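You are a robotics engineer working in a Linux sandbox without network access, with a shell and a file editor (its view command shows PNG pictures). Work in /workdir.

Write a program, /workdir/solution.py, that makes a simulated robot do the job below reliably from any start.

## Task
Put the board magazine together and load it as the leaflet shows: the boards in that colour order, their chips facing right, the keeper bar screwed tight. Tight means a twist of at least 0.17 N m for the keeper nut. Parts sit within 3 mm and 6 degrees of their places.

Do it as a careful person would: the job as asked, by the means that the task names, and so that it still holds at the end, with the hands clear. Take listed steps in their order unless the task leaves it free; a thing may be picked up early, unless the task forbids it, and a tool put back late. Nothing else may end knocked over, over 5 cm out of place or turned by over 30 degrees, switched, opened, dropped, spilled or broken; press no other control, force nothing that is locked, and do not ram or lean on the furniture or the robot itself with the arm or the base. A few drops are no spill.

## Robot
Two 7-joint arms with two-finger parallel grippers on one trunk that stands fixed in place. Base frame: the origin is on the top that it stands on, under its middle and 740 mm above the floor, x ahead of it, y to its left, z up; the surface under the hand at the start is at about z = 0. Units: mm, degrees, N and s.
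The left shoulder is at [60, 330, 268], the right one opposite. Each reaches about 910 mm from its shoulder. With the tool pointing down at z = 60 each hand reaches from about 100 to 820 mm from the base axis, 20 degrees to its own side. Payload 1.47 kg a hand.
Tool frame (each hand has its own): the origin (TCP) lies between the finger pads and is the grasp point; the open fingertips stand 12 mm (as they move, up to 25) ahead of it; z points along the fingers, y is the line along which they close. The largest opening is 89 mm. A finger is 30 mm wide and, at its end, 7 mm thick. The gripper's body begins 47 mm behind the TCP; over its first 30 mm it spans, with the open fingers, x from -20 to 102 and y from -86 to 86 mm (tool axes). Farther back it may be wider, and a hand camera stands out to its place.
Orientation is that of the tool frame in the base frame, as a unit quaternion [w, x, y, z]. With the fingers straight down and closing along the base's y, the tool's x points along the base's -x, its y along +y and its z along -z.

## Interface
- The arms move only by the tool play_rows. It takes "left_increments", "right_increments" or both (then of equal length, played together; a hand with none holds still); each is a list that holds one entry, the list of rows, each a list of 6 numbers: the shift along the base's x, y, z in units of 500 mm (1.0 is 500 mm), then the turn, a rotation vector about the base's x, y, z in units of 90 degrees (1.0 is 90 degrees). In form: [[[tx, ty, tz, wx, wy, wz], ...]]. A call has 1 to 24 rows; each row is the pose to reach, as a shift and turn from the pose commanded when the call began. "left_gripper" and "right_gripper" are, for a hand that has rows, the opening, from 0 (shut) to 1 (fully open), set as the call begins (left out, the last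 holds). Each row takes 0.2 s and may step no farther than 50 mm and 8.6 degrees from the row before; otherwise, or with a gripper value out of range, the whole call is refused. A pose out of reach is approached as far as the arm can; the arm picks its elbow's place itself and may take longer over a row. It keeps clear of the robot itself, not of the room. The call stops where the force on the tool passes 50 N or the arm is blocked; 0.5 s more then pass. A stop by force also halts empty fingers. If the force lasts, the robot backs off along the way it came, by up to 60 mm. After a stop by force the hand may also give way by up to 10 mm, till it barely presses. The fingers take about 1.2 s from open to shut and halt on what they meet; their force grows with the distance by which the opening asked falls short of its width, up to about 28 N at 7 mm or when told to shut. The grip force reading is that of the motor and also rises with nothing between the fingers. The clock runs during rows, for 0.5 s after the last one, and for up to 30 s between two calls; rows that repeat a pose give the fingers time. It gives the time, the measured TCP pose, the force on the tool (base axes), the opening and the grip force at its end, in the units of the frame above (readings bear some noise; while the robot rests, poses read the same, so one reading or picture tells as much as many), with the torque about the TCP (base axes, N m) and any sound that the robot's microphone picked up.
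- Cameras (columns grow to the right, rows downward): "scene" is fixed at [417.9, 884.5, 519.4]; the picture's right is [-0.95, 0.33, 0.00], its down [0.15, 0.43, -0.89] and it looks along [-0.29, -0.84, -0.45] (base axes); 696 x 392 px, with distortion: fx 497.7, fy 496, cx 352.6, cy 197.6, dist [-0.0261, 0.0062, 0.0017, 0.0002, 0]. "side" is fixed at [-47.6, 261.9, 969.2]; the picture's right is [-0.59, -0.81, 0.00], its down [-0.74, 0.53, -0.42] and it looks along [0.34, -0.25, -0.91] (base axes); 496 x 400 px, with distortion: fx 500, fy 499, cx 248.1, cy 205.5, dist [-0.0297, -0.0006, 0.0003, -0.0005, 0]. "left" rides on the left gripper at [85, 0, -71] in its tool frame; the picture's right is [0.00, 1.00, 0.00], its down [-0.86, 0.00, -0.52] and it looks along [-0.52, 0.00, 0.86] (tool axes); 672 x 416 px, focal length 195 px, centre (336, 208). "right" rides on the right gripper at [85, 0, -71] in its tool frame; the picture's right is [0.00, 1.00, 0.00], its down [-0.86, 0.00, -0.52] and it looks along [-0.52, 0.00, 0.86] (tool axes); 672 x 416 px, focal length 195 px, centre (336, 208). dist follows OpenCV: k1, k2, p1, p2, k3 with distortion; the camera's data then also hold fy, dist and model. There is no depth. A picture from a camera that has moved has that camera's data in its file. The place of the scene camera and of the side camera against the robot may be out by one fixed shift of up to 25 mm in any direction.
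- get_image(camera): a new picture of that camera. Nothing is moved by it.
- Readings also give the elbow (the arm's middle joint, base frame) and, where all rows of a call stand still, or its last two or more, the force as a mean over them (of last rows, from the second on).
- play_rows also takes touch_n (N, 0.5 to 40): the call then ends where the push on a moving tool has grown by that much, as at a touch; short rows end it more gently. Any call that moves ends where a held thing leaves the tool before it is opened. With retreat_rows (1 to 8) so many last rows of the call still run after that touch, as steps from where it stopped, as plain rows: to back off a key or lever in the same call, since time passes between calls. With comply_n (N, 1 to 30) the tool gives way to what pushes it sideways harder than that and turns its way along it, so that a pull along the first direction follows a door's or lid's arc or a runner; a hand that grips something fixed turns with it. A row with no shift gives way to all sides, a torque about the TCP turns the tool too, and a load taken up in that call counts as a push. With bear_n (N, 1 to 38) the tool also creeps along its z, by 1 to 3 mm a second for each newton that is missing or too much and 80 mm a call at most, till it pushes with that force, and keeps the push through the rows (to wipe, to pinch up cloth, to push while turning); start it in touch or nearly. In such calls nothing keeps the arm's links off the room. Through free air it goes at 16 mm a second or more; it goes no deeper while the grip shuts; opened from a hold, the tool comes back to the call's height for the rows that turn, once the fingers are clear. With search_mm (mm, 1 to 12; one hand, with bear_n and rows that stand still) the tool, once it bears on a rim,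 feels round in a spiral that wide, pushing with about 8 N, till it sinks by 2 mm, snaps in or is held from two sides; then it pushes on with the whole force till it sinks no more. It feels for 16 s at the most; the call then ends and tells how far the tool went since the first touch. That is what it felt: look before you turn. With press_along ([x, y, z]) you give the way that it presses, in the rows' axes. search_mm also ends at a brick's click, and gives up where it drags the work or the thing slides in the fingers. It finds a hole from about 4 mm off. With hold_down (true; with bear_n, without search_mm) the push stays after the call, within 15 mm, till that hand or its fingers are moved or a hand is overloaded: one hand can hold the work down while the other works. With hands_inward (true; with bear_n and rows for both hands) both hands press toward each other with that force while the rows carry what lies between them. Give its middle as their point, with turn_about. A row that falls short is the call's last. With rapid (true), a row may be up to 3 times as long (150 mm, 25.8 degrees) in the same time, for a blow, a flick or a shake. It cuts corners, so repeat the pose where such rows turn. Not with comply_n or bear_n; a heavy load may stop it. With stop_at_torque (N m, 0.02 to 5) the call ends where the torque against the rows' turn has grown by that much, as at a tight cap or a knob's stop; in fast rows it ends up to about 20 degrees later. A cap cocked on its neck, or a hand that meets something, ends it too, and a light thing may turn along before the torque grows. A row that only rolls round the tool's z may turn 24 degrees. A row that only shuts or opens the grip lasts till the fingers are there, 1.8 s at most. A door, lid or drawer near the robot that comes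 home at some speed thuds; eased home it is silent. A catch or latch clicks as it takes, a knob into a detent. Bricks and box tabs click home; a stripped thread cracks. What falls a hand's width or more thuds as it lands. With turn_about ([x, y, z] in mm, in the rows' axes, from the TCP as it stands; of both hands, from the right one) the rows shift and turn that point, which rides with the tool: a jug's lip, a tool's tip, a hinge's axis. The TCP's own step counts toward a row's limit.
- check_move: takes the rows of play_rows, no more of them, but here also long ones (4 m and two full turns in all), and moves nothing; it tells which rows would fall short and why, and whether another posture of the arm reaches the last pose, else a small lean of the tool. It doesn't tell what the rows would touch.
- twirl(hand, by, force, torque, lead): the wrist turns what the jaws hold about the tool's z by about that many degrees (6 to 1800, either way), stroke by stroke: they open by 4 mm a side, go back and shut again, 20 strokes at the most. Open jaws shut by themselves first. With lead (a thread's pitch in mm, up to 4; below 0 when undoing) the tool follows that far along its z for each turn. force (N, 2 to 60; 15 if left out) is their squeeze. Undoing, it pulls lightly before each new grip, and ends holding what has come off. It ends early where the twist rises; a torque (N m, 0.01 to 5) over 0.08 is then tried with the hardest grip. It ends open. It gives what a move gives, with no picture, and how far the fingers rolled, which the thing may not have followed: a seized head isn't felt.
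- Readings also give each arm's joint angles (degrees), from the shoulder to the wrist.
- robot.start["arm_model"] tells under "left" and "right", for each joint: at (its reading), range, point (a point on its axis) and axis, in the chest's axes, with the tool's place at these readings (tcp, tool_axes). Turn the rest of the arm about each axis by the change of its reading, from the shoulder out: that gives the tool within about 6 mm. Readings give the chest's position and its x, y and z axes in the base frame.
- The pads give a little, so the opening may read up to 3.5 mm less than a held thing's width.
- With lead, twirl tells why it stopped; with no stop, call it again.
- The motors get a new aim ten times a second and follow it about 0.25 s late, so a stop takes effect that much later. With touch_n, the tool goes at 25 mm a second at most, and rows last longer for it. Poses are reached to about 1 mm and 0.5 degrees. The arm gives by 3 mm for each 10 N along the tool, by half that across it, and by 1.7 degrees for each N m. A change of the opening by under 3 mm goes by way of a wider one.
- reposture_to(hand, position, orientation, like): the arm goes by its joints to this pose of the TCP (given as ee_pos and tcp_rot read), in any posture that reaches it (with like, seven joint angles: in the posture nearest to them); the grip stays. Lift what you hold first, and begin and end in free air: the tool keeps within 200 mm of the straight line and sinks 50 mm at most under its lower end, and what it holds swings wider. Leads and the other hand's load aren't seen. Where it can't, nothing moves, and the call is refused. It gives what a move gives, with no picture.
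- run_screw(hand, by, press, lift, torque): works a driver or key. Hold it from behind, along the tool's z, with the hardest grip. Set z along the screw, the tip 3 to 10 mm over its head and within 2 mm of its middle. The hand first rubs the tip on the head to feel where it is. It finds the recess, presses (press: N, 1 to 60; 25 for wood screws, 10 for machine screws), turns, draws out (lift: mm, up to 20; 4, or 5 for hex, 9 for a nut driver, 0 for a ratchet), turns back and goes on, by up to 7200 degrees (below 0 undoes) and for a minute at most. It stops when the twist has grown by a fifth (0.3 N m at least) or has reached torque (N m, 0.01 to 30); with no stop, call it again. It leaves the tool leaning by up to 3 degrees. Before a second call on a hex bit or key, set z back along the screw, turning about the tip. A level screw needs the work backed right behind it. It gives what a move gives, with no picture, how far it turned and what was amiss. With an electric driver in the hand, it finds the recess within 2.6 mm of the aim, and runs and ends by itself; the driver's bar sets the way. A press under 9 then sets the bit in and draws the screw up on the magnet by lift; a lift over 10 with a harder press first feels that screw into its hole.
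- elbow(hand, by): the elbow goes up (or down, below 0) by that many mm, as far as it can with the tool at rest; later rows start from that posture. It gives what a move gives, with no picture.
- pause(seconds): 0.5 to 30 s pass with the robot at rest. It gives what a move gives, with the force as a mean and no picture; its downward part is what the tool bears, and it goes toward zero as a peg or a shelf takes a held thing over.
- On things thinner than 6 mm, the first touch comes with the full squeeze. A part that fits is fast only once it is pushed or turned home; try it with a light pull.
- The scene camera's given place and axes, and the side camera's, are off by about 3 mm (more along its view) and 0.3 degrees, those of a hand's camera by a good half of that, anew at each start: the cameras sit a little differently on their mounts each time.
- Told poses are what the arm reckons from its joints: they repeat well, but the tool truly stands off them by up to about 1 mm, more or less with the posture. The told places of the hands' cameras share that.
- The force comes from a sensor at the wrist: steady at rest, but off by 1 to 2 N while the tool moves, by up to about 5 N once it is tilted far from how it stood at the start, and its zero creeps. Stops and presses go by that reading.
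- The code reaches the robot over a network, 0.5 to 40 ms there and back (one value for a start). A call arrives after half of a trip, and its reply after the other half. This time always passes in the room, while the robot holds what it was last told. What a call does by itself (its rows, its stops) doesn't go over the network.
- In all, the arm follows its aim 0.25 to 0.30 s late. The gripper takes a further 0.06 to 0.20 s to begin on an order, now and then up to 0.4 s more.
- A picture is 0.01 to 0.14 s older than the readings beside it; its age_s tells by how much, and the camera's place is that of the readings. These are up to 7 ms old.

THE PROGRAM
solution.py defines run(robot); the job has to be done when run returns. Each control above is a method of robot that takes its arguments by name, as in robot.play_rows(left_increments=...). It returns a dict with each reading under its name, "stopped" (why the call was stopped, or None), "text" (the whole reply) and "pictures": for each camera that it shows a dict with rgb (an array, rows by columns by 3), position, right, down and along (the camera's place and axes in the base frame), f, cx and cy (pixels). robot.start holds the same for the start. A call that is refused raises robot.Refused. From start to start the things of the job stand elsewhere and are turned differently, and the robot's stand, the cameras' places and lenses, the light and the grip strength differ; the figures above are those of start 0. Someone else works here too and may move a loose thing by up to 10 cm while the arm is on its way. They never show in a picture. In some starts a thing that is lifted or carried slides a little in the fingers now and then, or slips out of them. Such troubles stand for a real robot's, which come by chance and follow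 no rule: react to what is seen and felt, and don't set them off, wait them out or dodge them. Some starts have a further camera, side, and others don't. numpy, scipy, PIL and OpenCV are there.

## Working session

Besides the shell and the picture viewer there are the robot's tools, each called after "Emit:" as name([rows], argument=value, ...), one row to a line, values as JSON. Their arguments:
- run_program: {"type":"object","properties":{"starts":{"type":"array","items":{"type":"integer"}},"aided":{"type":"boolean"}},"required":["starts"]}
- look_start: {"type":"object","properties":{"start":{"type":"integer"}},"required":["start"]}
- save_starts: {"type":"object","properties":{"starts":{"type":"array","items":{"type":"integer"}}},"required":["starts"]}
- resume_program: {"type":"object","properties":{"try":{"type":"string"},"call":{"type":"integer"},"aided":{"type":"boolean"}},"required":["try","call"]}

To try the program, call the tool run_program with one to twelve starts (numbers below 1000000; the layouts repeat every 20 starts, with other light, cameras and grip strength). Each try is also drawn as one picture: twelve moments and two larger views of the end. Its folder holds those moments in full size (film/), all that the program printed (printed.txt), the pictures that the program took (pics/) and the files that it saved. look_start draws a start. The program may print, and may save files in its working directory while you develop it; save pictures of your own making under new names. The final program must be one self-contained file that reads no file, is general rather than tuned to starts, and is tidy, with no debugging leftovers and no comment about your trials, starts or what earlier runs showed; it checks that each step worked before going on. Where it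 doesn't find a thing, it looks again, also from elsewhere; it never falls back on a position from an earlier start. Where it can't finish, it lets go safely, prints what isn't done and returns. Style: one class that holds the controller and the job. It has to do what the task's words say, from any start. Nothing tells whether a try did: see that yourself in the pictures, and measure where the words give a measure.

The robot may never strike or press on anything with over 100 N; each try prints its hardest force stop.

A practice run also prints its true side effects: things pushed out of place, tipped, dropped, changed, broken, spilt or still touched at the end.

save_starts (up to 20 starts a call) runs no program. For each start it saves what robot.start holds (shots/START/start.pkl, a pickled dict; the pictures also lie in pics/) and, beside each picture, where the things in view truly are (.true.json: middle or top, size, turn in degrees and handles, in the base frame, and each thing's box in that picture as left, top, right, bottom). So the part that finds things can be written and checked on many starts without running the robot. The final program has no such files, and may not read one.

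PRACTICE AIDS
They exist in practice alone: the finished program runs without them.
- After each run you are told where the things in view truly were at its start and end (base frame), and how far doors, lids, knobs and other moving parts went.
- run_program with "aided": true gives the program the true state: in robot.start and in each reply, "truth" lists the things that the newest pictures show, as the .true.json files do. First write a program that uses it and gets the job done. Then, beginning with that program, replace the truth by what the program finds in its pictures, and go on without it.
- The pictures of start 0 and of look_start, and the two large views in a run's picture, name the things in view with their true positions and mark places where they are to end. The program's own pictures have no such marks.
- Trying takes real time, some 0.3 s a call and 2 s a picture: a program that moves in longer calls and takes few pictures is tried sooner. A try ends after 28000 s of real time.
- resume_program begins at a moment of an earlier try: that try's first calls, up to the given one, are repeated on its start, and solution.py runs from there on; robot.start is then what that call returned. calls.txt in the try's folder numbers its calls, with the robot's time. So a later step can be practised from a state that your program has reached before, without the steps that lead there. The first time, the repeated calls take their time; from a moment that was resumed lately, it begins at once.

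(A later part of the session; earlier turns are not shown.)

```bash
cd /workdir; sed -n 525,640p runs/034_start261/log.txt | cut -c1-330
```

```text
  971.1   135     r play_  [ -0.4 123.4 155.9] F [0.0, 0.2, 0.5] op 37.1 [59, 30, 17, 89, -8, 63, 60]  
  977.7   136     l play_  [196. 236. 286.] F [0.8, 1.1, 0.4] op 70.0 [9, -4, -22, 111, 14, 94, 16]  
  979.7   136     l play_  [116.2 262.2 202.7] F [1.2, 1.6, 0.5] op 70.0 [1, 6, -28, 121, 20, 101, 17]  
  981.0   136     l repos {'optional': True} [116.3 262.1 202.6] F [0.9, 1.5, 0.4] op 70.0 [-19, 5, -7, 121, 19, 100, 19]  
  981.0   136   look 109 l True [184.8 343.5 183.3] kit [232.91 119.11   0.91  -0.07  -0.03   0.02]
  981.0   136   look 110 r True [ 82.2 150.  286.3] kit [234.24 119.44   0.44  -0.23   0.04  -0.02]
  981.0   136   fit inspect 2 0.7 moved [ 0.7  0.2 -0.8 -0.1  0.2  0. ] at [  0.7 123.7 134.2  -0.1   0.2   0. ]
  981.0   136 tighten gave None [  0.7 123.7 134.2  -0.1   0.2   0. ]
  981.0   136 TIGHTEN nut13
  981.0   136 INSTALL nut13  goal [   0.  -123.5  141.     0.     0.     0. ]
  981.0   136 LOCATE nut13
  981.0   136 park right
  987.0   137     r play_  [ 109.4 -272.1  786.5] F [-1.6, -2.8, 0.6] op 37.1 [39, -32, -2, 78, -6, 72, 6]  
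  989.3   137     r repos {'optional': True} [  91.9 -298.1  804.6] F [-1.2, -2.5, 0.5] op 37.1 [31, -35, 0, 78, -1, 72, 1]  
  989.3   137   veto left [116.6 261.8 201.5] -> [ -81.8 -368.2   69.3] 35 left hand would fall short: row 16, 17, 18 (row 16: the arm would meet the other arm; short by 9.0 mm and 0.0 degrees; another posture of the arm reaches the last pose)
  989.3   137   veto left [116.6 261.8 201.5] -> [ -81.8 -368.2   69.3] 30 left hand would fall short: row 14, 15 (row 14: the arm would meet the other arm; short by 46.0 mm and 0.0 degrees; another posture of the arm reaches the last pose)
  993.5   137     l play_  [224.7  12.  339.5] F [0.6, 1.0, 0.6] op 88.9 [6, 6, 14, 91, 10, 98, 57]  
  993.5   137 park right
  998.3   138     l play_  [ -79.7 -367.3   70.4] F [0.0, 0.0, 0.0] op 88.9 [53, 37, 33, 98, -25, 52, 96]  
  999.7   138     l repos {'optional': True} [ -79.3 -367.3   70.6] F [-0.1, -0.1, -0.2] op 88.9 [80, 32, 1, 99, -1, 48, 81]  
  999.7   138   look 111 l True [   3.7 -367.3  142.7] kit [233.4  119.8   -0.85   0.05   0.09   0.11]
  999.7   138 park right
 1005.2   138     l play_  [ -84.1 -336.8  273.9] F [0.0, 0.0, -0.4] op 88.9 [67, 1, 12, 115, 5, 44, -20]  
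 1007.8   138     l play_  [ -81.7 -321.8  109.4] F [0.3, 0.2, -0.6] op 88.9 [71, 12, 10, 134, 13, 10, -53]  
 1007.8   138   look 112 l True [-123.4 -359.8  203.2] kit [232.88 119.48  -0.2    0.01  -0.04   0.19]
 1012.8   139     l play_  [ -81.9 -322.1  108.7] F [0.1, -0.1, -0.5] op 88.9 [50, 14, 29, 134, -8, 10, -126]  
 1014.0   139     l repos {'optional': True} [ -81.4 -322.4  109. ] F [0.2, 0.3, -0.6] op 88.9 [75, 12, 6, 133, 15, 10, -144]  
 1014.0   139   look 113 l True [-156.3 -257.5  154.5] kit [233.02 120.04  -0.45  -0.04   0.05   0.16]
 1014.0   142   likeliest 3 14 [ -82.  -368.1   10.3   -4.4    2.1  -33.6] lean 5 0.9 1341
 1014.0   142   likeliest 3 14 [ -82.2 -367.9   10.5    0.3   -0.4    6.4] lean 0 0.88 1329
 1014.0   143   likeliest 3 18 [ -82.2 -368.    10.3   -0.    -0.    -2.2] lean 0 0.9 1324
 1014.0   143   likeliest 3 18 [ -81.6 -368.4   10.7    5.7   65.1  158. ] lean 45 0.61 1225
 1014.0   143 locate gave None [ -82.2 -368.    10.3   -0.    -0.    -2.2]
 1014.0   154 take nut13 left cost 5.5 op 42 w 24 tip [ 0.  0. -7.] z [  0.  -0. -10.] x [ 7.3  6.8 -0. ]
 1014.0   154 park right
 1014.0   154   veto left [ -81.6 -323.1  108.9] -> [ -82.2 -368.    88.2] 51 left hand would fall short: row 14, 15, 16 (row 14: the arm would meet the other arm; short by 1.0 mm and 3.0 degrees; no clear posture reaches the last pose from here; it does with the tool turned by [-15.0, 1.0, 0.0] degrees about the base axes)
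 1014.0   154   veto left [ -81.6 -323.1  108.9] -> [ -82.2 -368.    88.2] 47 left hand would fall short: row 10, 11, 12, 13, 14, 15 (row 10: the arm would meet the other arm; short by 3.0 mm and 13.0 degrees; another posture of the arm reaches the last pose)
 1034.6   154     l play_  [ -28.7 -316.3  133.5] F [-0.1, 0.0, -0.3] op 42.7 [82, 16, -8, 116, 9, 41, -24]  
 1039.5   154     l play_  [ -60.9 -368.2  207. ] F [0.0, 0.0, -0.2] op 42.7 [99, 26, -25, 89, 12, 67, 104]  
 1041.3   154     l play_  [ -79.1 -368.1  115.1] F [-0.1, 0.0, -0.9] op 42.7 [102, 31, -25, 97, 16, 56, 114]  
 1041.3   154 !! move the left arm did not get there: it fell short goal [ -82.2 -368.    88.2  167.6   65.6    0. ] at [ -79.1 -368.1  115.1 -167.4  -65.8   -0.1] [102.  31. -25.  97.  16.  56. 114.] [ 31. -35.  -0.  78.  -1.  72.   1.] t: 1041.3 left_ee_pos: [155.1, -248.2, 115.0] left_tcp_rot: [-0.001, 0.93, 0.367, 0.0] left_
 1041.3   163 take nut13 left cost 6.3 op 42 w 24 tip [ 0.  0. -4.] z [-2.3 -1.2 -9.7] x [ 8.5  4.5 -2.6]
 1041.3   163 park right
 1050.9   163     l repos {'optional': True} [ -79.3 -368.   114.8] F [-0.1, -0.2, -0.3] op 42.7 [80, 29, 1, 97, 0, 54, 124]  
 1053.6   163     l play_  [ -62.4 -357.7   88.7] F [0.3, 0.5, 0.2] op 42.7 [66, 28, 10, 105, 14, 44, 92]  
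 1053.6   163   look 114 l True [  25.1 -309.9  135.2] kit [233.17 119.44  -0.76   0.12   0.09   0.09]
 1053.6   163   likeliest 1 1 [ -82.4 -367.8   10.4   -0.1    0.1   -2.2] lean 0 0.9 454
 1055.9   163     l play_  [ -72.9 -362.8   48.3] F [0.2, 0.7, 0.2] op 42.7 [67, 34, 10, 104, 14, 40, 92]  
 1058.0   163     l play_ {'touch_n': 6} [ -76.6 -364.9   30.6] F [0.3, 0.6, 0.1] op 42.7 [68, 36, 10, 104, 14, 38, 92]  
 1059.4   163     l play_  [ -76.6 -364.9   30.5] F [0.4, 0.4, 0.1] op 24.5 [68, 36, 10, 104, 14, 38, 92]  
 1060.7   163 park right
 1079.6   174     r play_  [-326.2 -391.9  500.3] F [-1.1, -0.1, -0.3] op 70.0 [76, -77, 17, 111, 19, 117, -32]  
 1084.6   174     r play_  [-122.5 -223.5  233.1] F [-1.4, -2.5, 0.1] op 70.0 [113, -76, 9, 176, -38, 75, -91]  
 1085.5   174     r play_  [-106.4 -198.6  211.2] F [-1.0, -1.9, -0.4] op 70.0 [106, -69, 4, 178, -46, 64, -88]  
 1085.5   174   look 115 l True [ 91.9 -70.4 236. ] kit [232.85 119.23  -0.1    0.06  -0.02   0.19]
 1085.5   174   look 116 r True [-196.2 -259.5  200.6] kit [233.27 119.55  -1.13  -0.19   0.05   0.06]
 1085.5   174   fit <genexpr> 2 0.9 moved [ 0.2 -0.5  0.3 -1.7  2.1  0. ] at [   0.9 -124.   171.1   -1.8    2.2    0.1]
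 1085.5   174   fit <genexpr> 2 0.91 moved [ 0.3 -0.6  0.2 -2.5  3.2  0. ] at [   1.  -124.   171.1   -2.6    3.4    0.1]
 1085.5   175   fit <genexpr> 2 0.4 moved [-0.4 -1.1  1.2  2.5 -4.5 -0.1] at [   1.6 -123.8  172.3  -27.7   47.6    0. ]
 1085.5   175   fit <genexpr> 2 0.5 moved [-0.7 -1.2  0.9  4.9 -9.3 -0.1] at [   0.8 -124.3  172.3  -15.2   25.5    0.1]
 1085.5   175   fit <genexpr> 2 0.93 moved [  0.1  -0.6   0.    6.9 -13.3  -0. ] at [   0.9 -124.   170.9   -3.2    4.3    0.2]
 1085.5   175   fit <genexpr> 2 0.88 moved [ -0.   -0.7   0.1 -12.4  20.5   0.1] at [   0.7 -124.1  170.8   -2.5    3.4    0.1]
 1085.5   175   fit <genexpr> 2 0.42 moved [  4.3   1.5  -1.1  10.  -17.3   0.1] at [   4.7 -122.1  172.9   29.8  -51.8    0.1]
 1085.5   175   fit <genexpr> 2 0.48 moved [ 3.7  1.2 -2.8  1.1 -2.4  0.1] at [   4.9 -122.   172.7   31.   -54.2    0.1]
 1085.5   175   fit <genexpr> 2 0.59 moved [ 0.7 -0.2  0.2 -1.7  3.6 -0. ] at [   0.6 -124.2  170.7   88.1 -152.1    0.6]
 1087.8   175   look 117 l True [ 87.9 -71.7 227. ] kit [233.29 118.9    0.01   0.04  -0.02   0.2 ]
 1087.8   175   look 118 r True [-196.2 -259.6  200.7] kit [233.39 119.46  -1.26  -0.21   0.03   0.05]
 1087.8   176   fit <genexpr> 2 0.85 moved [ 1.  -0.1  0.7 -0.4  0.2  0. ] at [   0.5 -123.2  157.5   -0.5    0.     0.1]
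 1087.8   176   fit <genexpr> 2 0.84 moved [ 1.  -0.   0.7 -0.6  0.4  0. ] at [   0.5 -123.1  157.5   -0.7    0.2    0.1]
 1087.8   176   fit <genexpr> 2 0.41 moved [-0.5 -1.1  1.2  0.9 -1.7 -0.1] at [   0.3 -123.5  158.3  -29.3   50.     0.4]
 1087.8   176   fit <genexpr> 2 0.61 moved [ -0.6  -1.1  -0.6   8.2 -15.3  -0.2] at [  -1.2 -124.3  157.1  -11.9   19.2    0.4]
 1087.8   176   fit <genexpr> 2 0.83 moved [  0.8  -0.1   1.    9.1 -16.4  -0.2] at [   0.6 -123.1  157.5   -1.     0.7    0.2]
 1087.8   176   fit <genexpr> 2 0.85 moved [  1.2   0.1   0.4 -10.2  17.1   0.2] at [   0.5 -123.1  157.6   -0.3   -0.3    0.1]
 1087.8   176   fit <genexpr> 2 0.49 moved [  3.1   1.2  -0.1   8.1 -14.3  -0.1] at [   2.  -122.3  158.9   28.   -49.1   -0.3]
 1087.8   176   fit <genexpr> 2 0.49 moved [ 3.2  1.2 -2.5  2.6 -4.7  0.1] at [   3.1 -121.7  158.5   32.5  -56.8   -0.2]
 1087.8   176   fit <genexpr> 2 0.42 moved [ 2.4  1.2  2.1 -2.6  4.4  0. ] at [  -2.7 -124.5  154.7   87.5 -151.5   -1.1]
 1089.8   176 lower drop 0 hold change [ 1.1 -0.7  0.9 -2.2  2.4  0.1]
 1092.0   176     l play_ {'touch_n': 5} [   4.  -120.7  160.4] F [0.5, 0.2, 0.5] op 24.5 [52, -11, 4, 141, 16, 53, 76] stopped in row 8 (left hand): the force on the tool changed by as much as was asked; the commanded pose now li 
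 1092.0   176 lowered True [ 0.2 -0.4 -0.1 -0.2  0.3 -0.3]
 1092.9   176     l play_  [   4.  -120.6  160.3] F [0.4, 0.5, 0.1] op 29.7 [52, -12, 4, 141, 16, 53, 76]  
 1094.5   176   look 119 l True [ 99.3 -66.4 270. ] kit [232.78 119.32  -0.02   0.08  -0.02   0.18]
 1094.5   177   look 120 r True [-196.1 -259.6  200.6] kit [233.31 119.48  -1.19  -0.21   0.04   0.04]
 1094.5   177   fit inspect 2 0.99 moved [ 0.2 -0.4 -0.3 -0.5  1.6 -0. ] at [   0.2 -123.9  140.7   -0.5    1.6   -0. ]
 1094.5   177 HOME nut13 [ 0.   0.  -0.3] 0.0
 1094.5   177 park right
 1094.5   177   noroute right from [-105.7 -198.4  213. ] to [  92.5 -298.7  806.3] [106. -69.   4. 178. -46.  64. -88.] room 30 piece 0 vs beige [56.  0.  4.] 20 | [ 30. -35.   0.  78.   0.  72.  -0.] room 30 piece 0 vs beige [56.  0.  4.] 20 |
 1094.5   177 !! travel the right hand has no free way
 1094.5   177 TIGHTEN nut13
 1094.5   177 INSTALL nut13  goal [   0.  -123.5  141.     0.     0.     0. ]
 1094.5   177 HOME nut13 [ 0.   0.  -0.3] 0.0
 1094.5   177 park right
 1094.5   178   noroute right from [-105.7 -198.4  213. ] to [  92.5 -298.7  806.3] [106. -69.   4. 178. -46.  64. -88.] room 30 piece 0 vs beige [56.  0.  4.] 20 | [ 30. -35.   0.  78.   0.  72.  -0.] room 30 piece 0 vs beige [56.  0.  4.] 20 |
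 1094.5   178 !! travel the right hand has no free way
 1094.5   178 TIGHTEN nut13
 1094.5   178 INSTALL nut13  goal [   0.  -123.5  141.     0.     0.     0. ]
 1094.5   178 HOME nut13 [ 0.   0.  -0.3] 0.0
 1094.5   178 park right
 1094.5   178   noroute right from [-105.7 -198.4  213. ] to [  92.5 -298.7  806.3] [106. -69.   4. 178. -46.  64. -88.] room 30 piece 0 vs beige [56.  0.  4.] 20 | [ 30. -35.   0.  78.   0.  72.  -0.] room 30 piece 0 vs beige [56.  0.  4.] 20 |
 1094.5   178 !! travel the right hand has no free way
 1094.5   178 park left
 1101.5   178     l play_  [ 94.2  57.5 806.6] F [-2.7, -2.4, -2.8] op 29.7 [50, -36, -5, 78, -16, 73, 9]  
 1102.2   178     l play_  [ 94.3  57.4 806.4] F [-2.8, -2.3, -2.8] op 29.7 [50, -36, -5, 78, -16, 73, 9]  
 1103.4   178     l repos {'optional': True} [ 93.9  57.  806.4] F [-2.6, -2.5, -2.7] op 29.7 [29, -35, 0, 78, 1, 72, 0]  
 1103.4   178 park right
 1103.4   179   noroute: goal out of reach right [  92.5 -298.7  806.3 -134.8  -35.9  -86. ]
 1103.4   179 !! travel the right hand has no free way
 1103.4   179 park right
 1103.4   179   noroute: goal out of reach right [  92.5 -298.7  806.3 -134.8  -35.9  -86. ]
 1103.4   179 !! travel the right hand has no free way
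 1103.4   179 park right
 1103.4   179   noroute: goal out of reach right [  92.5 -298.7  806.3 -134.8  -35.9  -86. ]
 1103.4   179 !! travel the right hand has no free way
```

```bash
cd /workdir; cat src/a_geom.py; cat debug_tail.py
```

```text
"""Builds the board magazine from its kit and loads it as the leaflet shows.

Poses are 4 x 4 matrices (mm). The job is planned in the kit's frame: its origin lies on the table under the
middle of the magazine's base, x points away from the robot, y to the left and z up. Every picture is first
matched to a model of the kit, so that parts, their places and the hands are all measured against the kit.
"""
from functools import lru_cache
from itertools import islice, product, takewhile
from types import SimpleNamespace

import cv2
import numpy as np
from scipy.optimize import least_squares
from scipy.spatial.transform import Rotation


# ---------------------------------------------------------------- poses

def shift(x=0.0, y=0.0, z=0.0):
    pose = np.eye(4)
    pose[:3, 3] = x, y, z
    return pose


def twist(six):
    """The pose of a shift (mm) and a rotation vector (degrees)."""
    pose = shift(*six[:3])
    pose[:3, :3] = cv2.Rodrigues(np.radians(np.array(six[3:], float)))[0]
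    return pose


def untwist(pose):
    return np.r_[pose[:3, 3], Rotation.from_matrix(pose[:3, :3]).as_rotvec(degrees=True)]


def turn(x=0.0, y=0.0, z=0.0):
    return twist([0, 0, 0, x, y, z])


def frame(origin, x, y, z):
    pose = np.eye(4)
    pose[:3] = np.column_stack([x, y, z, origin])
    return pose


def squared(pose):
    """The pose with its axes made exactly square to each other."""
    left, _, right = np.linalg.svd(pose[:3, :3])
    return frame(pose[:3, 3], *(left @ right).T)


def step_between(start, goal):
    """The shift and the rotation vector, both in the outer axes, that lead from one pose to another."""
    return np.r_[goal[:3, 3] - start[:3, 3], untwist(goal @ inverse(start))[3:]]


def stepped(start, six):
    pose = turn(*six[3:]) @ start
    pose[:3, 3] = start[:3, 3] + six[:3]
    return pose


def path_through(poses, pace):
    """The first pose, and all on the straight way through the others in steps of at most pace mm."""
    path = list(poses[:1])
    for pose in poses[1:]:
        start, step = path[-1], step_between(path[-1], pose)
        count = int(max(length(step[:3]) / pace, length(step[3:]) / 7.8)) + 1
        path += [stepped(start, step * k / count) for k in range(1, count + 1)]
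    return path


def moved(pose, points):
    return np.asarray(points, float) @ pose[..., :3, :3].swapaxes(-1, -2) + (
        pose[:3, 3] if pose.ndim == 2 else pose[:, None, :3, 3])


def unit(vector):
    return vector / np.maximum(np.linalg.norm(vector, axis=-1, keepdims=True), 1e-9)


def heading(pose):
    return np.degrees(np.arctan2(pose[1, 0], pose[0, 0]))


def lean_of(pose):
    """The angle between the pose's z and straight up."""
    return np.degrees(np.arccos(np.clip(pose[2, 2], -1, 1)))


inverse = np.linalg.inv
length = np.linalg.norm
DOWN = turn(y=180)


# ---------------------------------------------------------------- solids: boxes and cylinders

SOLID = np.dtype([('box', float, (4, 4)), ('paint', 'U8'), ('round', bool)])


def solid(x, y, z, paint='unknown', is_round=False):
    """A box, or the upright cylinder in it. Each side is given as its two ends or as half its length.
    Where the paint is unknown, nothing is expected of the pictures."""
    ends = np.array([sorted(side) if np.ndim(side) else (-side, side) for side in (x, y, z)], float)
    box = shift(*ends.mean(1)) @ np.diag([*np.diff(ends)[:, 0] / 2, 1])
    return np.array([(box, paint, is_round)], SOLID)


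def placed(pose, solids):
    solids = solids.copy()
    solids['box'] = pose @ solids['box']
    return solids


def joined(*groups):
    return np.concatenate([np.zeros(0, SOLID), *groups])


def swept(solids):
    """The solids on a short way up and a longer one down."""
    return joined(*(placed(shift(z=z), solids) for z in (30, 0, -40, -80)))


def strut(start, end, half_x, half_y, is_round=False):
    """A link of the robot from one point to another."""
    along = unit(np.subtract(end, start))
    across = unit(np.cross(along, (1, 0, 0) if abs(along[0]) < 0.9 else (0, 1, 0)))
    link = solid(half_x, half_y, (0, length(np.subtract(end, start))), is_round=is_round)
    return placed(frame(start, np.cross(across, along), across, along), link)


def clearance(first, second, most=60.0):
    """The gap between two groups of solids, by separating axes; below zero where they overlap."""
    def bounds(solids):
        return solids['box'][:, :3, 3], np.abs(solids['box'][:, :3, :3]).sum(2)

    def extent(solids, axes):
        span = np.abs(axes @ solids['box'][:, :3, :3])
        flat = np.where(solids['round'][:, None], np.hypot(span[..., 0], span[..., 1]), span[..., :2].sum(2))
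        return flat + span[..., 2]

    (middle_a, half_a), (middle_b, half_b) = bounds(first), bounds(second)
    i, j = np.nonzero((np.abs(middle_a[:, None] - middle_b) - half_a[:, None] - half_b).max(2) < most)
    if not len(i):
        return most
    a, b, apart = first[i], second[j], (middle_a[i] - middle_b[j])[:, None]
    axes_a, axes_b = (unit(s['box'][:, :3, :3].swapaxes(1, 2)) for s in (a, b))
    radial = [apart - (apart * axes).sum(2, keepdims=True) * axes for axes in (axes_a, axes_b)]
    crossed = np.cross(axes_a[:, :, None], axes_b[:, None]).reshape(-1, 9, 3)
    axes = np.concatenate([axes_a, axes_b, crossed, *radial], 1)
    gaps = np.abs((unit(axes) * apart).sum(2)) - extent(a, unit(axes)) - extent(b, unit(axes))
    return min(most, np.where(length(axes, axis=2) > 1e-3, gaps, -np.inf).max(1).min())


def cast(origin, rays, solids):
    """For each ray: how many ray lengths away it first meets a solid, and which one (-1 for none)."""
    into = inverse(solids['box'])
    start = moved(into, [origin]).astype(np.float32)
    along = (rays @ into[:, :3, :3].swapaxes(1, 2)).astype(np.float32)
    along[np.abs(along) < 1e-9] = 1e-9
    middle, half = -start / along, 1 / np.abs(along)
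    enter, leave = (middle - half).max(2), (middle + half).min(2)
    start, along, is_round = start[solids['round'], :, :2], along[solids['round'], :, :2], solids['round']
    speed = (along ** 2).sum(2)
    middle = -(start * along).sum(2) / speed
    room = 1 - ((start + middle[..., None] * along) ** 2).sum(2)
    half = np.sign(room) * np.sqrt(np.abs(room) / speed)
    enter[is_round] = np.maximum(enter[is_round], middle - half)
    leave[is_round] = np.minimum(leave[is_round], middle + half)
    enter[(enter > leave) | (enter < 0)] = np.inf
    reach = enter.min(0)
    return reach, np.where(np.isfinite(reach), enter.argmin(0), -1)


def prism_edges(sides):
    """The edges of a unit prism: both ends and the normals of the two faces that meet there."""
    edges = []
    for k in range(sides):
        a, b, face, next_face = ((np.cos(t), np.sin(t), 0) for t in
                                 2 * np.pi / sides * (k + np.array([-0.5, 0.5, 0, 1])))
        a, b = (np.array(end) / np.cos(np.pi / sides) for end in (a, b))
        up = np.array([0, 0, 1])
        edges += [(a + up, b + up, face, up), (a - up, b - up, face, -up), (b - up, b + up, face, next_face)]
    return np.array(edges, float)


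EDGES = {False: prism_edges(4), True: prism_edges(24)}


# ---- development only: logging
import pickle, time, traceback
np.set_printoptions(precision=1, suppress=True, linewidth=200)
_LOG = open(globals().get('LOGNAME', 'log.txt'), 'w')
_VIEWS = []
_B = [None]
def _log(*a): print(f"{_B[0].reading['t']:7.1f} {time.process_time():5.0f}", *a, file=_LOG, flush=True)
def _name(it): return it.kind.name.split()[-1] + str([i for i, p in enumerate(_B[0].parts) if p is it][0])
def _p(T): return None if T is None else untwist(T)
def _wrap(name, before=None, after=None):
    inner = getattr(MagazineBuilder, name)
    def outer(self, *a, **k):
        _B[0] = self
        if before: before(self, *a, **k)
        try: r = inner(self, *a, **k)
        except (InterruptedError, RuntimeError) as e:
            if not getattr(e, 'logged', 0): _log('!!', name, e); e.logged = 1
            raise
        if after: after(self, r, *a, **k)
        return r
    setattr(MagazineBuilder, name, outer)
def _after_call(self, r, control, **k):
    h = k.get('hand') or ('left' if 'left_increments' in k else 'right'); R = self.reading
    o = {x: v for x, v in k.items() if 'increments' not in x and x not in ('hand', 'press_along', 'position', 'orientation', 'like') and 'gripper' not in x}
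    if r or o or control[0] == 'r' or length(R[h + '_contact_force']) > 3 or h + '_gripper' in k:
        _log('   ', h[0], control[:5], o or '', self.tool(h)[:3, 3], 'F', R[h + '_contact_force'], 'op', R[h + '_opening'], [round(j) for j in R[h + '_joint angles']], r[:110], R.get('fingers rolled', ''))
_wrap('call', after=_after_call)
def _after_look(self, v, hand):
    _VIEWS.append(dict(t=self.reading['t'], hand=hand, rgb=v.raw, told=v.told, pose=v.pose, robot=v.robot, focal=v.focal, centre=v.centre, leaflet=self.leaflet,
                       parts=[(p.kind.name, getattr(p, 'colour', None), p.pose, p.hand) for p in self.parts], truth=v.truth, kit=self.kit[hand]))
    _log('  look', len(_VIEWS) - 1, hand[0], v.matched, v.pose[:3, 3], 'kit', np.array2string(_p(self.kit[hand]), precision=2))
_wrap('look', after=_after_look)
_mv = make_view
def make_view(picture, white):
    v = _mv(picture, white); v.raw = picture['rgb']; v.truth = None; return v
_fp = fit_pose
def fit_pose(views, solids, others, guess, spread, pivot=None, spacing=2.0):
    pose, seen = _fp(views, solids, others, guess, spread, pivot, spacing)
    caller = traceback.extract_stack(limit=2)[0].name
    if (caller == 'inspect' or traceback.extract_stack(limit=3)[0].name == 'check_hold' and caller == '<genexpr>') or (caller == 'register' and seen < 0.7):
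        _log('  fit', caller, len(views), round(seen, 2), 'moved', _p(inverse(guess) @ pose), 'at', _p(pose))
    return pose, seen
_lk = ranked_fits
def ranked_fits(views, solids, known, guesses, spread, pivot=None):
    R = _lk(views, solids, known, guesses, spread, pivot)
    for r in R[:1 + (len(R) > 2)]: _log('  likeliest', len(views), len(guesses), _p(r[0]), 'lean', round(lean_of(r[0])), round(r[1], 2), round(r[2]))
    return R
_cal = calibrate
def calibrate(views):
    m = _cal(views); _log('mount', np.array2string(_p(m), precision=2), [np.array2string(_p(v.told @ m @ inverse(v.pose)), precision=2) for v in views]); return m
_wrap('install', before=lambda s, it: _log('INSTALL', _name(it), getattr(it, 'colour', ''), 'goal', _p(it.goal)), after=lambda s, r, it: it.pose is None or _log('HOME', _name(it), error_of(it)[0], round(error_of(it)[1], 1)))
_wrap('take', before=lambda s, it, p: _log('take', _name(it), p.hand, 'cost', round(p.cost, 1), 'op', p.opening, 'w', p.grasp.width, 'tip', moved(p.grasp.pose, (0, 0, fingertip(p.grasp.width))), 'z', (it.pose @ p.grasp.pose)[:3, 2] * 10, 'x', (it.pose @ p.grasp.pose)[:3, 0] * 10))
_wrap('lower', before=lambda s, it, goal, drop: _log('lower drop', drop, 'hold change', _p(it.grasp.pose @ it.hold)), after=lambda s, r, it, goal, drop: _log('lowered', r, step_between(goal, it.pose)))
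_wrap('drag', before=lambda s, it, p: _log('DRAG', _name(it), p.hand, round(p.cost, 1), 'way', p.way, 'tool', p.tool[:3, 3], p.tool[:3, 2] * 10, p.tool[:3, 0] * 10))
_wrap('drift_of_walls', after=lambda s, r, v: _log('!! drift', _p(r)) if length(untwist(r)) > .1 else 0)
for _n in ('locate', 'hand_over', 'tighten', 'lay_down', 'press_home'): _wrap(_n, before=lambda s, it, n=_n: _log(n.upper(), _name(it)), after=lambda s, r, it, n=_n: _log(n, 'gave', r, _p(it.pose)))
_wrap('park', before=lambda s, h: _log('park', h))
_wrap('read_racks', after=lambda s, r, v: _log('racks', [b.colour for b in s.boards], s.order))
def run(robot):
    b = _B[0] = MagazineBuilder(robot)
    try: b.do_job()
    finally:
        for v in _VIEWS: v['rgb'] = cv2.imencode('.jpg', v['rgb'], [cv2.IMWRITE_JPEG_QUALITY, 97, cv2.IMWRITE_JPEG_SAMPLING_FACTOR, 0x111111])[1]
        pickle.dump(_VIEWS, open(globals().get('VIEWNAME', 'views.pkl'), 'wb'))
def _why(self, r, hand, goal, opening):
    if r is not None: return
    final = self.reach(hand, goal)
    if final is None: return _log('  noroute: goal out of reach', hand, _p(goal))
    A = self.surroundings(hand); O = joined(A.things, A.robot); out = []
    for J in (self.joints(hand), final):
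        B = self.body(hand, J)[2:]; gaps = np.array([[clearance(B[i:i+1], O[j:j+1], 20) for j in range(len(O))] for i in range(len(B))])
        i, j = np.unravel_index(gaps.argmin(), gaps.shape)
        out += [J.round(), 'room', round(self.room(hand, J, A, 30, opening), 1), 'piece', i, 'vs', O['paint'][j], O['box'][j, :3, 3], gaps.min().round(1), '|']
    _log('  noroute', hand, 'from', self.tool(hand)[:3, 3], 'to', goal[:3, 3], *out)
_wrap('route', after=_why)
_be = best_by_edges
def best_by_edges(views, solids, known, guesses, spread, pivot):
    F = [fit_pose(views, solids, known, g, spread, pivot) for g in guesses]; S = [edge_score(views, placed(f[0], solids), known) for f in F]
    k = int(np.argmax(S)); _log('  edges', len(views), k, np.round(S).astype(int), _p(F[k][0]), 'lean', round(lean_of(F[k][0])), round(F[k][1], 2)); return F[k]
_mvi = MagazineBuilder.move
def _move(self, hand, *poses, **k):
    try: return _mvi(self, hand, *poses, **k)
    except InterruptedError as e:
        if 'did not get' in str(e): _log('!! move', e, 'goal', _p(poses[-1]), 'at', _p(self.tool(hand)), self.joints(hand).round(), self.joints(OTHER[hand]).round(), self.reading['text'][:200].replace('\n', ' ')); e.logged = 1
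        raise
MagazineBuilder.move = _move
for _n in ('put_in', 'travel'): _wrap(_n)
_ALLOWS = MagazineBuilder.allows
def _allows(self, hand, *poses):
    robot, said = self.robot, []
    class Spy:
        Refused = robot.Refused
        def check_move(_, **k):
            try: r = robot.check_move(**k)
            except robot.Refused as e: said.append('REFUSED ' + str(e)); raise
            said.append(r['text']); return r
    self.robot = Spy()
    try: ok = _ALLOWS(self, hand, *poses)
    finally: self.robot = robot
    if not ok or 'every row is in reach' not in said[0]: _log('  veto' if not ok else '  oddcheck', hand, self.tool(hand)[:3, 3], '->', poses[-1][:3, 3], len(self.path(hand, poses, 45)), said[0][:330].replace('\n', ' '))
    return ok
MagazineBuilder.allows = _allows
```

```bash
cd /workdir; cat src/b_model.py
```

```text
# ---------------------------------------------------------------- the kit and its parts

PAINT = {'table': (72, 88, 106), 'beige': (134, 126, 110), 'foam': (166, 135, 135), 'grey': (136, 137, 141),
         'label': (200, 194, 182), 'black': (36, 35, 34), 'groove': (8, 8, 8), 'bright': (205, 205, 210),
         'steel': (100, 101, 104), 'yellow': (156, 130, 44), 'red': (125, 36, 36), 'green': (34, 96, 58),
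         'blue': (33, 56, 104), 'paper': (175, 172, 165), 'room': (140, 137, 128), 'dull': (129, 127, 130)}
COLOURS = ('red', 'green', 'blue')
SIDES = (1, -1)
STUD_Y, STUD_TOP = 123.5, 136.5
WALL_X, PLATE_Y = 38.3, 95.5
GROOVES = 77.0 - 22.0 * np.arange(8)

KIT = joined(
    solid((-69, 181), 360, (0, 8), 'beige'),
    solid(56, 138, (8, 28), 'grey'),
    solid((-54, -48), 30, (28, 28.3), 'label'),
    solid((118, 174), 118.3, (8, 20), 'foam'),
    *(solid((-2, 174.6), (s * 175.3, s * 304.1), (8, 20), 'foam') for s in SIDES),
    *(solid((-46, -26), (s * 162, s * 286), (8, 20), 'foam') for s in SIDES))
KIT_FITTINGS = joined(
    solid((-370, 440), 620, (-50, 0), 'table'),
    *(solid((75, 101), (s * 76, s * 84), (8, 16), 'foam') for s in SIDES),
    *(placed(shift(y=s * STUD_Y), solid(radius, radius, (28, top), 'steel', True))
      for s in SIDES for radius, top in ((7, 117), (4, STUD_TOP))))

GROUND = joined(KIT_FITTINGS[:1], KIT[:1])

LEAFLET_LEAN = 60.0
LEAFLET = joined(placed(turn(y=-LEAFLET_LEAN), solid((0, 297), 210, (-4, 0), 'paper')),
                 solid((0, 190), 210, (-4, 0), 'paper'))
PLAN_HEIGHT, PLAN_Y, PLAN_SCALE = 45.6, -99.8, 0.614


def wall_solids():
    """Like all flat parts, the wall lies along its x with its top toward z. Its ribs face -y."""
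    return joined(solid(108, 2, (-36, 14), 'black'), solid(93.3, 2, (14, 36), 'black'),
                  solid(88, (-5, -2), (-22, 36), 'black'),
                  *(solid((s * 97.7, s * 108), 2, (14, 36), 'black') for s in SIDES),
                  *(solid((x - 1.2, x + 1.2), (-5.05, -4.9), (-22, 30), 'groove') for x in GROOVES))


def plate_solids():
    return joined(solid(52, 2, (0, 22), 'yellow'), solid(36.1, 2, (-22, 0), 'yellow'),
                  *(solid((s * 40.5, s * 52), 2, (-22, 0), 'yellow') for s in SIDES))


def board_solids(colour='unknown'):
    """The chips face -y."""
    return joined(solid(36, 0.8, 44, colour), solid(30, 3.5, (32, 44), colour),
                  solid((-28, -20), (-6.8, -0.8), 24, 'black'), solid((19.5, 28.5), (-6.8, -0.8), 24, 'green'),
                  solid(7, (-3.3, -0.8), (-8, 13), 'black'))


def bar_solids(lean=0.0):
    """Bare steel: its upper face is bright only while it lies level, and its sides mirror what is beside them."""
    return joined(solid(135, 11, (3.9, 4), 'dull' if lean > 13 else 'bright'),
                  solid(135, 11, 3.9, 'dull' if lean > 65 else 'steel'),
                  *(placed(shift(x=s * STUD_Y), solid(4.5, 4.5, (4, 4.05), 'black', True)) for s in SIDES))


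def nut_solids():
    """A thumb nut: a disc round the origin, with its hub below."""
    return joined(solid(12, 12, 4, 'red', True), solid(6, 6, (-10, -4), 'red', True),
                  solid(3, 3, (-10.05, 4.05), 'black', True))


# ---------------------------------------------------------------- the robot

HANDS = ('left', 'right')
SIDE, OTHER = {'left': 1, 'right': -1}, {'left': 'right', 'right': 'left'}
HOVER = 60.0
LEANS = ((0, 0), (1, 0), (-1, 0), (0, 1), (0, -1))
FULL_OPENING = 88.8
CAMERA = squared(frame((85, 0, -71), (0, 1, 0), (-0.857, 0, -0.515), (-0.515, 0, 0.857)))
PARKED = np.array([30.0, -35.0, 0.0, 78.0, 0.0, 72.0, 0.0])
# The mast between the arms, and the room's wall behind the table.
STAND = joined(solid(52, 52, (0, 85), is_round=True), solid((-110, 72), 26, (85, 117)),
               strut((-10, 0, 110), (-110, 0, 510), 16, 16, True), solid((680, 720), 1500, (0, 1500)))


def fingertip(opening):
    """How far the fingertips stand ahead of the TCP."""
    return np.sqrt(55 ** 2 - (opening / 2 - 8.7) ** 2) - 30


@lru_cache(maxsize=64)
def hand_solids(opening):
    """The gripper, its camera and the wrist, in the tool's frame."""
    tip, gap = fingertip(opening), opening / 2
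    knee_y, knee_z = (np.interp(opening, (0, 30, 60, 89), run) for run in ((46, 60, 71, 80), (-43, -48, -56, -68)))
    fingers = [piece for s in SIDES for piece in (
        solid(16, (s * gap, s * (gap + 7)), (tip - 40, tip)),
        solid(8.5, (s * gap, s * (gap + 14.6)), (tip - 40, tip - 10.5)),
        solid(6, (s * gap, s * (gap + 21)), (tip - 50, tip - 34)),
        strut((0, s * (gap + 15), tip - 42), (0, s * knee_y, knee_z), 6, 6),
        strut((0, s * knee_y, knee_z), (0, s * 42, -82), 6, 6),
        strut((0, s * (gap + 8), tip - 40), (0, s * 16, -62), 14, 6))]
    return joined(*fingers, solid((-25, 35), 54, (-80, -47)), solid(38, 54, (-150, -80)),
                  solid(39, 39, (-290, -150), is_round=True), solid((-57, -30), 16, (-120, -80)),
                  solid((35, 80), 8, (-125, -88)), solid((66, 108), 20, (-104, -62)))


def arm_model(start, hand):
    given, chest = start['arm_model'][hand], np.array(start['chest position'])
    axes = unit(np.array(given['axis'], float))
    return SimpleNamespace(at=np.array(given['at']), limits=np.array(given['range']).T, axes=axes,
                           points=np.array(given['point']) + chest, cross=np.cross(axes[:, None], -np.eye(3)),
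                           tool=squared(frame(given['tcp'] + chest, *given['tool_axes'])))


def forward(arm, joints):
    """The tool's pose, and a point on each joint's axis with that axis."""
    angle = np.radians(joints - arm.at)[:, None, None]
    links = np.tile(np.eye(4), (7, 1, 1))
    links[:, :3, :3] += np.sin(angle) * arm.cross + (1 - np.cos(angle)) * (arm.cross @ arm.cross)
    links[:, :3, 3] = arm.points - np.einsum('kij,kj->ki', links[:, :3, :3], arm.points)
    for k in range(1, 7):
        links[k] = links[k - 1] @ links[k]
    points = np.einsum('kij,kj->ki', links[:, :3, :3], arm.points) + links[:, :3, 3]
    return links[6] @ arm.tool, points, np.einsum('kij,kj->ki', links[:, :3, :3], arm.axes)


def follow(arm, goal, joints, rounds=8, elbow_up=0, limit=3):
    """The joint angles that the least change leads to at the goal, or None if they are out of range.
    In the first elbow_up rounds the elbow is also raised, and the wrist's rolls may wrap round."""
    joints = np.array(joints, float)
    for k in range(rounds):
        tool, points, axes = forward(arm, joints)
        error = np.r_[(goal - tool)[:3, 3] / 300, cv2.Rodrigues(goal[:3, :3] @ tool[:3, :3].T)[0][:, 0]]
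        if k >= elbow_up and length(error) < 1e-3:
            inside = (joints > arm.limits[0] + limit) & (joints < arm.limits[1] - limit)
            return joints if inside.all() else None
        jacobian = np.vstack([np.cross(axes, tool[:3, 3] - points).T / 300, axes.T])
        solver = jacobian.T @ inverse(jacobian @ jacobian.T + 1e-4 * np.eye(6))
        change = solver @ error
        if k < elbow_up:
            rise = np.r_[np.cross(axes[:3], points[3] - points[:3])[:, 2] / 300, 0, 0, 0, 0]
            rise[2] -= 0.15 * np.radians(joints[2])
            change += (np.eye(7) - solver @ jacobian) @ rise
        joints += np.degrees(change) * min(1, 0.35 / max(np.abs(change).max(), 1e-9))
        if elbow_up:
            joints[[4, 6]] = (joints[[4, 6]] + 180) % 360 - 180
            joints[[3, 5]] = np.maximum(joints[[3, 5]], 5)
    return None


def posture(arm, goal):
    """Joint angles with the elbow up that reach the goal, or None."""
    wrist = moved(goal, (0, 0, -250)) - arm.points[0]
    joints = np.array([arm.axes[0, 2] * np.degrees(np.arctan2(wrist[1], wrist[0])), -15, 0, 140, 0, 65, 0])
    tool, _, axes = forward(arm, joints)
    joints[6] = step_between(tool, goal)[3:] @ axes[6]
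    return follow(arm, goal, joints, rounds=40, elbow_up=22)


def strain(joints):
    """A cost for a posture: least with the elbow well bent, and high where it is folded or stretched out."""
    return abs(joints[3] - 130) / 50 + max(joints[3] - 170, 0) / 3 + max(55 - joints[3], 0) / 10


def arm_solids(arm, joints):
    """The column in two pieces, the shoulder, which bulges inward, and the links of the arm, in the base frame."""
    _, points, axes = forward(arm, joints)
    foot = points[0] * (1, 1, 0)
    return joined(strut(foot, foot + (0, 0, 14), 64, 64, True), strut(foot, points[0] + (0, 0, 45), 48, 48, True),
                  strut(points[1], points[1] - 135 * np.sign(foot[1]) * axes[1], 55, 55, True),
                  strut(0.55 * points[1] + 0.45 * points[3], points[3], 52, 52, True),
                  strut(points[3], points[5], 48, 48, True), strut(points[5], points[6], 42, 42, True))


# ---------------------------------------------------------------- how each kind of part is handled

X, Y, Z = np.eye(3)


def grasps(width, point, toward, closing, tilts, cost=0.0, placing=True, aside=0.0):
    """Ways to hold a part with the fingertips at a point of it, or aside of that, as tool poses in the part's
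    frame. A grasp that is not for placing only serves to pick the part up and get a better hold of it."""
    return [SimpleNamespace(width=width, cost=cost + abs(tilt) / 15, placing=placing,
                            pose=frame(point, np.cross(way, toward), way, toward) @ turn(y=tilt)
                            @ shift(aside * np.sign(tilt), 0, -fingertip(width)))
            for way in (closing, -closing) for tilt in {*tilts, *(-tilt for tilt in tilts)}]


def edge_grasps(width, closing, places):
    """Ways to take a part that lies on one face by two opposite edges."""
    return [grasp for s in SIDES for place, cost in places for depth in (6, 4.5, 3, 1.5)
            for grasp in grasps(width, place + s * depth * Y, s * Y, closing, (0, 15, 30), cost - depth / 2 + 3, False)]


def pinches(width, toward, places):
    """Ways to pinch a thin part that leans on something by the edge that is free."""
    return [grasp for place in places for grasp in grasps(width, place, toward, Y, (0, 20, 40), 0, False)]


def kind(name, half, ways, stroke, needed, drop, give=1.5, turns=(0,), flips=(), search=False, play=0.0, slack=18):
    """half: half the part's size. stroke: how far it goes down from first meeting its seat; needed: how much
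    of that holds it; drop: how far above its seat it may be let go; give: how far the hand may sink while the part
    is caught. turns: about its z, the ways it may be put in; flips: the turns after which it looks much the same;
    search: whether it may feel for its seat; play: the kit's axis along which its seat leaves it free;
    slack: how much wider the fingers may open for it."""
    return SimpleNamespace(name=name, half=np.array(half, float), thin=half[1] <= 2, grasps=ways, stroke=stroke,
                           needed=needed, drop=drop, give=give, turns=turns, flips=flips, search=search, play=play,
                           slack=slack)


HALF_TURNS = (turn(x=180), turn(y=180), turn(z=180))
WALL = kind('wall', (108, 2, 36), [
    *(grasp for x in (0, -12, 12) for grasp in grasps(7, (x, -1.5, 12), -Z, Y, (0, 12), abs(x) / 8)),
    *edge_grasps(72, Z, [(x * X, abs(abs(x) - 36) / 12) for x in (-80, -54, -36, -18, 18, 36, 54, 80)]),
    *(grasp for x in (-66, -44, 44, 66) for y in (-2.3, -3.1)  # by the ribs alone
      for grasp in grasps(58, (x, y, 7), Y, Z, (0,), abs(x) / 12 - 2 * y - 2, False)),
    *pinches(7, Z, [(x, -1.5, -10) for x in (0, -35, 35, -70, 70)]),
    *pinches(7, -Z, [(x, -1.5, 16) for x in (-70, 70)]),
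    *(grasp for s in SIDES for grasp in pinches(4, -s * X, [(s * 91, 0, z) for z in (0, -18)]))],
    stroke=14, needed=11.5, drop=1, flips=HALF_TURNS, search=True, play=Y)
PLATE = kind('end plate', (52, 2, 22), [
    *(grasp for x, tilts in ((15, (0,)), (7, (15, 22)), (0, (22, 30, 38))) for s in SIDES[:1 + bool(x)]
      for depth in (16, 12) for grasp in grasps(4, (s * x, 0, 22 - depth), -Z, Y, tilts, x / 15 + 12 - 0.75 * depth)),
    *edge_grasps(44, Z, [(x * X, (32 - abs(x)) / 8) for x in (-32, -20, 20, 32)]),
    *pinches(4, Z, [(x, 0, -9) for x in (0, -25, 25)]),
    *(grasp for s in SIDES for grasp in pinches(4, -s * X, [(s * 37, 0, z) for z in (4, -6)]))],
    stroke=44, needed=34, drop=17, give=4, turns=(0, 180), flips=HALF_TURNS[:1], search=True)
BOARD = kind('board', (36, 0.8, 44), [
    *(grasp for x in (0, -10, 10) for grasp in grasps(7, (x, 0, 25), -Z, Y, (0, 10, 20), abs(x) / 5)),
    *edge_grasps(72, X, [(z * Z, abs(z) / 15) for z in (-28, -14, 0, 14)]),
    *pinches(1.6, Z, [(x, 0, -31) for x in (0, -16, 16)]),
    *(grasp for s in SIDES for grasp in pinches(7.6, -s * X, [(s * 17, -3, z) for z in (0, -14)]))],
    stroke=58, needed=30, drop=14, flips=HALF_TURNS)
BAR = kind('keeper bar', (135, 11, 4), [
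    *(grasp for x in (0, -10, 10) for roll in (0, -11, 11, -20, 20) for depth in (4.5, 3.5)
      for toward, closing in [moved(turn(x=roll), (-Z, Y))]
      for grasp in grasps(22 + abs(roll) / 12, x * X + depth * toward, toward, closing, (0,),
                          abs(x) / 4 + abs(roll) / 15 - depth + 4.5)),
    *(grasp for s in SIDES for x in (-40, 40) for depth in (17, 10)
      for grasp in grasps(8, (x, s * (depth - 11), 0), s * Y, Z, (0,), (17 - depth) / 4, False))],
    stroke=19.5, needed=14, drop=6, turns=(0, 180), search=True, slack=4.5)
NUT = kind('keeper nut', (12, 12, 4), [
    *(grasp for yaw in range(0, 180, 15) for depth in (7, 4, 1.5) for aside in (0, 8, -8)
      for grasp in grasps(24, -depth * Z, -Z, moved(turn(z=yaw), Y), (15, 30, 45, 60) if aside else (0, 15, 30, 45),
                          (7 - depth) / 4 + abs(aside) / 12, aside=aside)),
    *(grasp for yaw in range(0, 180, 15) for grasp in grasps(12, -5.7 * Z, Z, moved(turn(z=yaw), Y), (0,), 0, False))],
    stroke=5.7, needed=3.5, drop=0, turns=range(0, 360, 30), flips=HALF_TURNS[:1], search=True, play=Z)
NUT_STARTED, NUT_HOME, NUT_TWIST = 141.0, 135.0, 0.25


def part(of_kind, solids, pose, goal=None):
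    """A part. pose: where it was last seen, and sure: whether it should still be there; store: its place in the kit;
    goal: its place in the magazine; hand, hold and grasp: who holds it, its pose in that tool's frame, and how;
    haunts: the spots from which it had to be dragged."""
    return SimpleNamespace(kind=of_kind, solids=solids, pose=pose, sure=pose is not None, store=pose, goal=goal,
                           hand=None, hold=None, grasp=None, haunts=[])


def crowding(of_kind, grasp):
    """A cost for a first grasp: how little room it leaves for the other hand to take the part over."""
    giver = placed(grasp.pose, hand_solids(grasp.width))
    gap = max(clearance(giver, placed(other.pose, hand_solids(other.width + 14)), 20) - other.cost
              for other in of_kind.grasps if other.placing and other.cost < 1.6)
    return (20 - gap) / 2 + 40 * (gap < 7)


def flips_of(of_kind, pose):
    """The pose, and those in which such a part looks much the same."""
    return [pose, *(pose @ flip for flip in of_kind.flips)]


def foot_of(item):
    """The middle of the lower edge of a thin part that stands in a slot, with upright axes; else None."""
    if not item.kind.thin or item.hand or lean_of(item.pose) > 11:
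        return None
    return shift(*moved(item.pose, -item.kind.half[2] * Z)) @ turn(z=heading(item.pose))


def steadied(item):
    """The pose in which to grip a part: upright if it leans in a slot, level if it is thick and seems to tilt."""
    foot = foot_of(item)
    if foot is not None:
        return foot @ shift(z=item.kind.half[2])
    if not item.kind.thin and not item.hand and lean_of(item.pose) < 13:
        return shift(*item.pose[:3, 3]) @ turn(z=heading(item.pose))
    return item.pose


def error_of(item):
    """How far the part is from its goal: the shift in the kit's axes, and the angle."""
    errors = [step_between(item.goal @ turn(z=yaw), item.pose) for yaw in item.kind.turns]
    angle = lean_of(item.pose) if item.kind is NUT else min(length(error[3:]) for error in errors)
    return errors[0][:3], angle


def lowered(pose, solids, onto):
    """The pose at which the solids, let down from above, meet the others."""
    for _ in range(80):
        gap = clearance(placed(pose, solids), onto)
        if gap < 0.2:
            break
        pose = shift(z=-max(gap, 0.5)) @ pose
    return pose


def can_rest(of_kind, pose, solids, known):
    """Whether a part can lie so: on something, above the ground, and sunk in only if it stands on edge in a slot."""
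    solids = placed(pose, solids)
    deepest = -5 if of_kind.thin and abs(pose[2, 1]) > 0.3 else -np.inf
    return deepest < clearance(solids, known) < 5 and clearance(solids, GROUND) > -3


def rests_of_nut(point, known):
    """The ways in which a nut can lie under a point: on its hub, on its back, tipped over or on its rim."""
    return [lowered(shift(*point + 15 * Z) @ turn(z=yaw) @ turn(x=lean), nut_solids(), known)
            for yaw, lean in ((0, 0), (0, 180), *product(range(0, 360, 45), (45, 90)))]


def rests_of_bar(pose, known):
    """The ways in which the bar can lie about a pose: level, tilted into a gap or on its edge."""
    side = unit(np.cross(Z, pose[:3, 0]))
    level = frame(pose[:3, 3] + 14 * Z, pose[:3, 0], side, np.cross(pose[:3, 0], side))
    return [lowered(level @ shift(y=aside) @ turn(x=roll), bar_solids(), known)
            for aside in (-6, -3, 0, 3, 6) for roll in (-35, -18, 0, 18, 35, 90)]


def slides(item, known):
    """The level shifts that nothing keeps a strayed part from, each with the pose in which the part would end.
    It may ride up on what it leans on, and it lies down flat where it can."""
    face = item.pose[:3, item.kind.half.argmin()] * np.copysign(1, item.pose[2, item.kind.half.argmin()])
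    flat = stepped(item.pose, np.r_[0, 0, 0, unit(np.cross(face, Z)) * np.degrees(np.arccos(min(face[2], 1)))])
    least = min(clearance(placed(shift(z=2.5) @ item.pose, item.solids), known), 0) - 1
    for angle in range(0, 360, 30):
        along = turn(z=angle)[:3, 0]
        slope = max(-face @ along / face[2], 0) if face[2] > 0.6 else 0
        for distance in range(10, 101, 10):
            pose = shift(*distance * along + (2.5 + min(distance * slope, 14)) * Z) @ item.pose
            if clearance(placed(pose, item.solids), known) < least:
                break
            if distance in (20, 40, 70, 100):
                ends = [lowered(end, item.solids, known) for end in (pose, shift(*distance * along + 40 * Z) @ flat)]
                yield distance * along, min(ends, key=lambda end: end[2, 3])


def spanning(near, far):
    """The pose of what spans the walls, where these stand so far along their slots."""
    return shift(y=(near + far) / 2) @ turn(z=np.degrees((far - near) / (2 * WALL_X)))


def is_near(pose, place):
    return length(step_between(place, pose) / (5, 5, 5, 10, 10, 10)) < 1


def is_home(item):
    if item.hand or not item.sure:
        return False
    offset, angle = error_of(item)
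    lowest = -2 if item.kind is BAR else -8
    return length(offset[:2]) < 3.3 and lowest < offset[2] < 2.2 and angle < (20 if item.kind is NUT else 4.5)


def stands_high(item):
    """Whether the part is in its seat, but has not gone all the way down."""
    offset, angle = error_of(item)
    return item.kind is not NUT and length(offset[:2]) < 4.5 and 0 < offset[2] < item.kind.stroke and angle < 10
```

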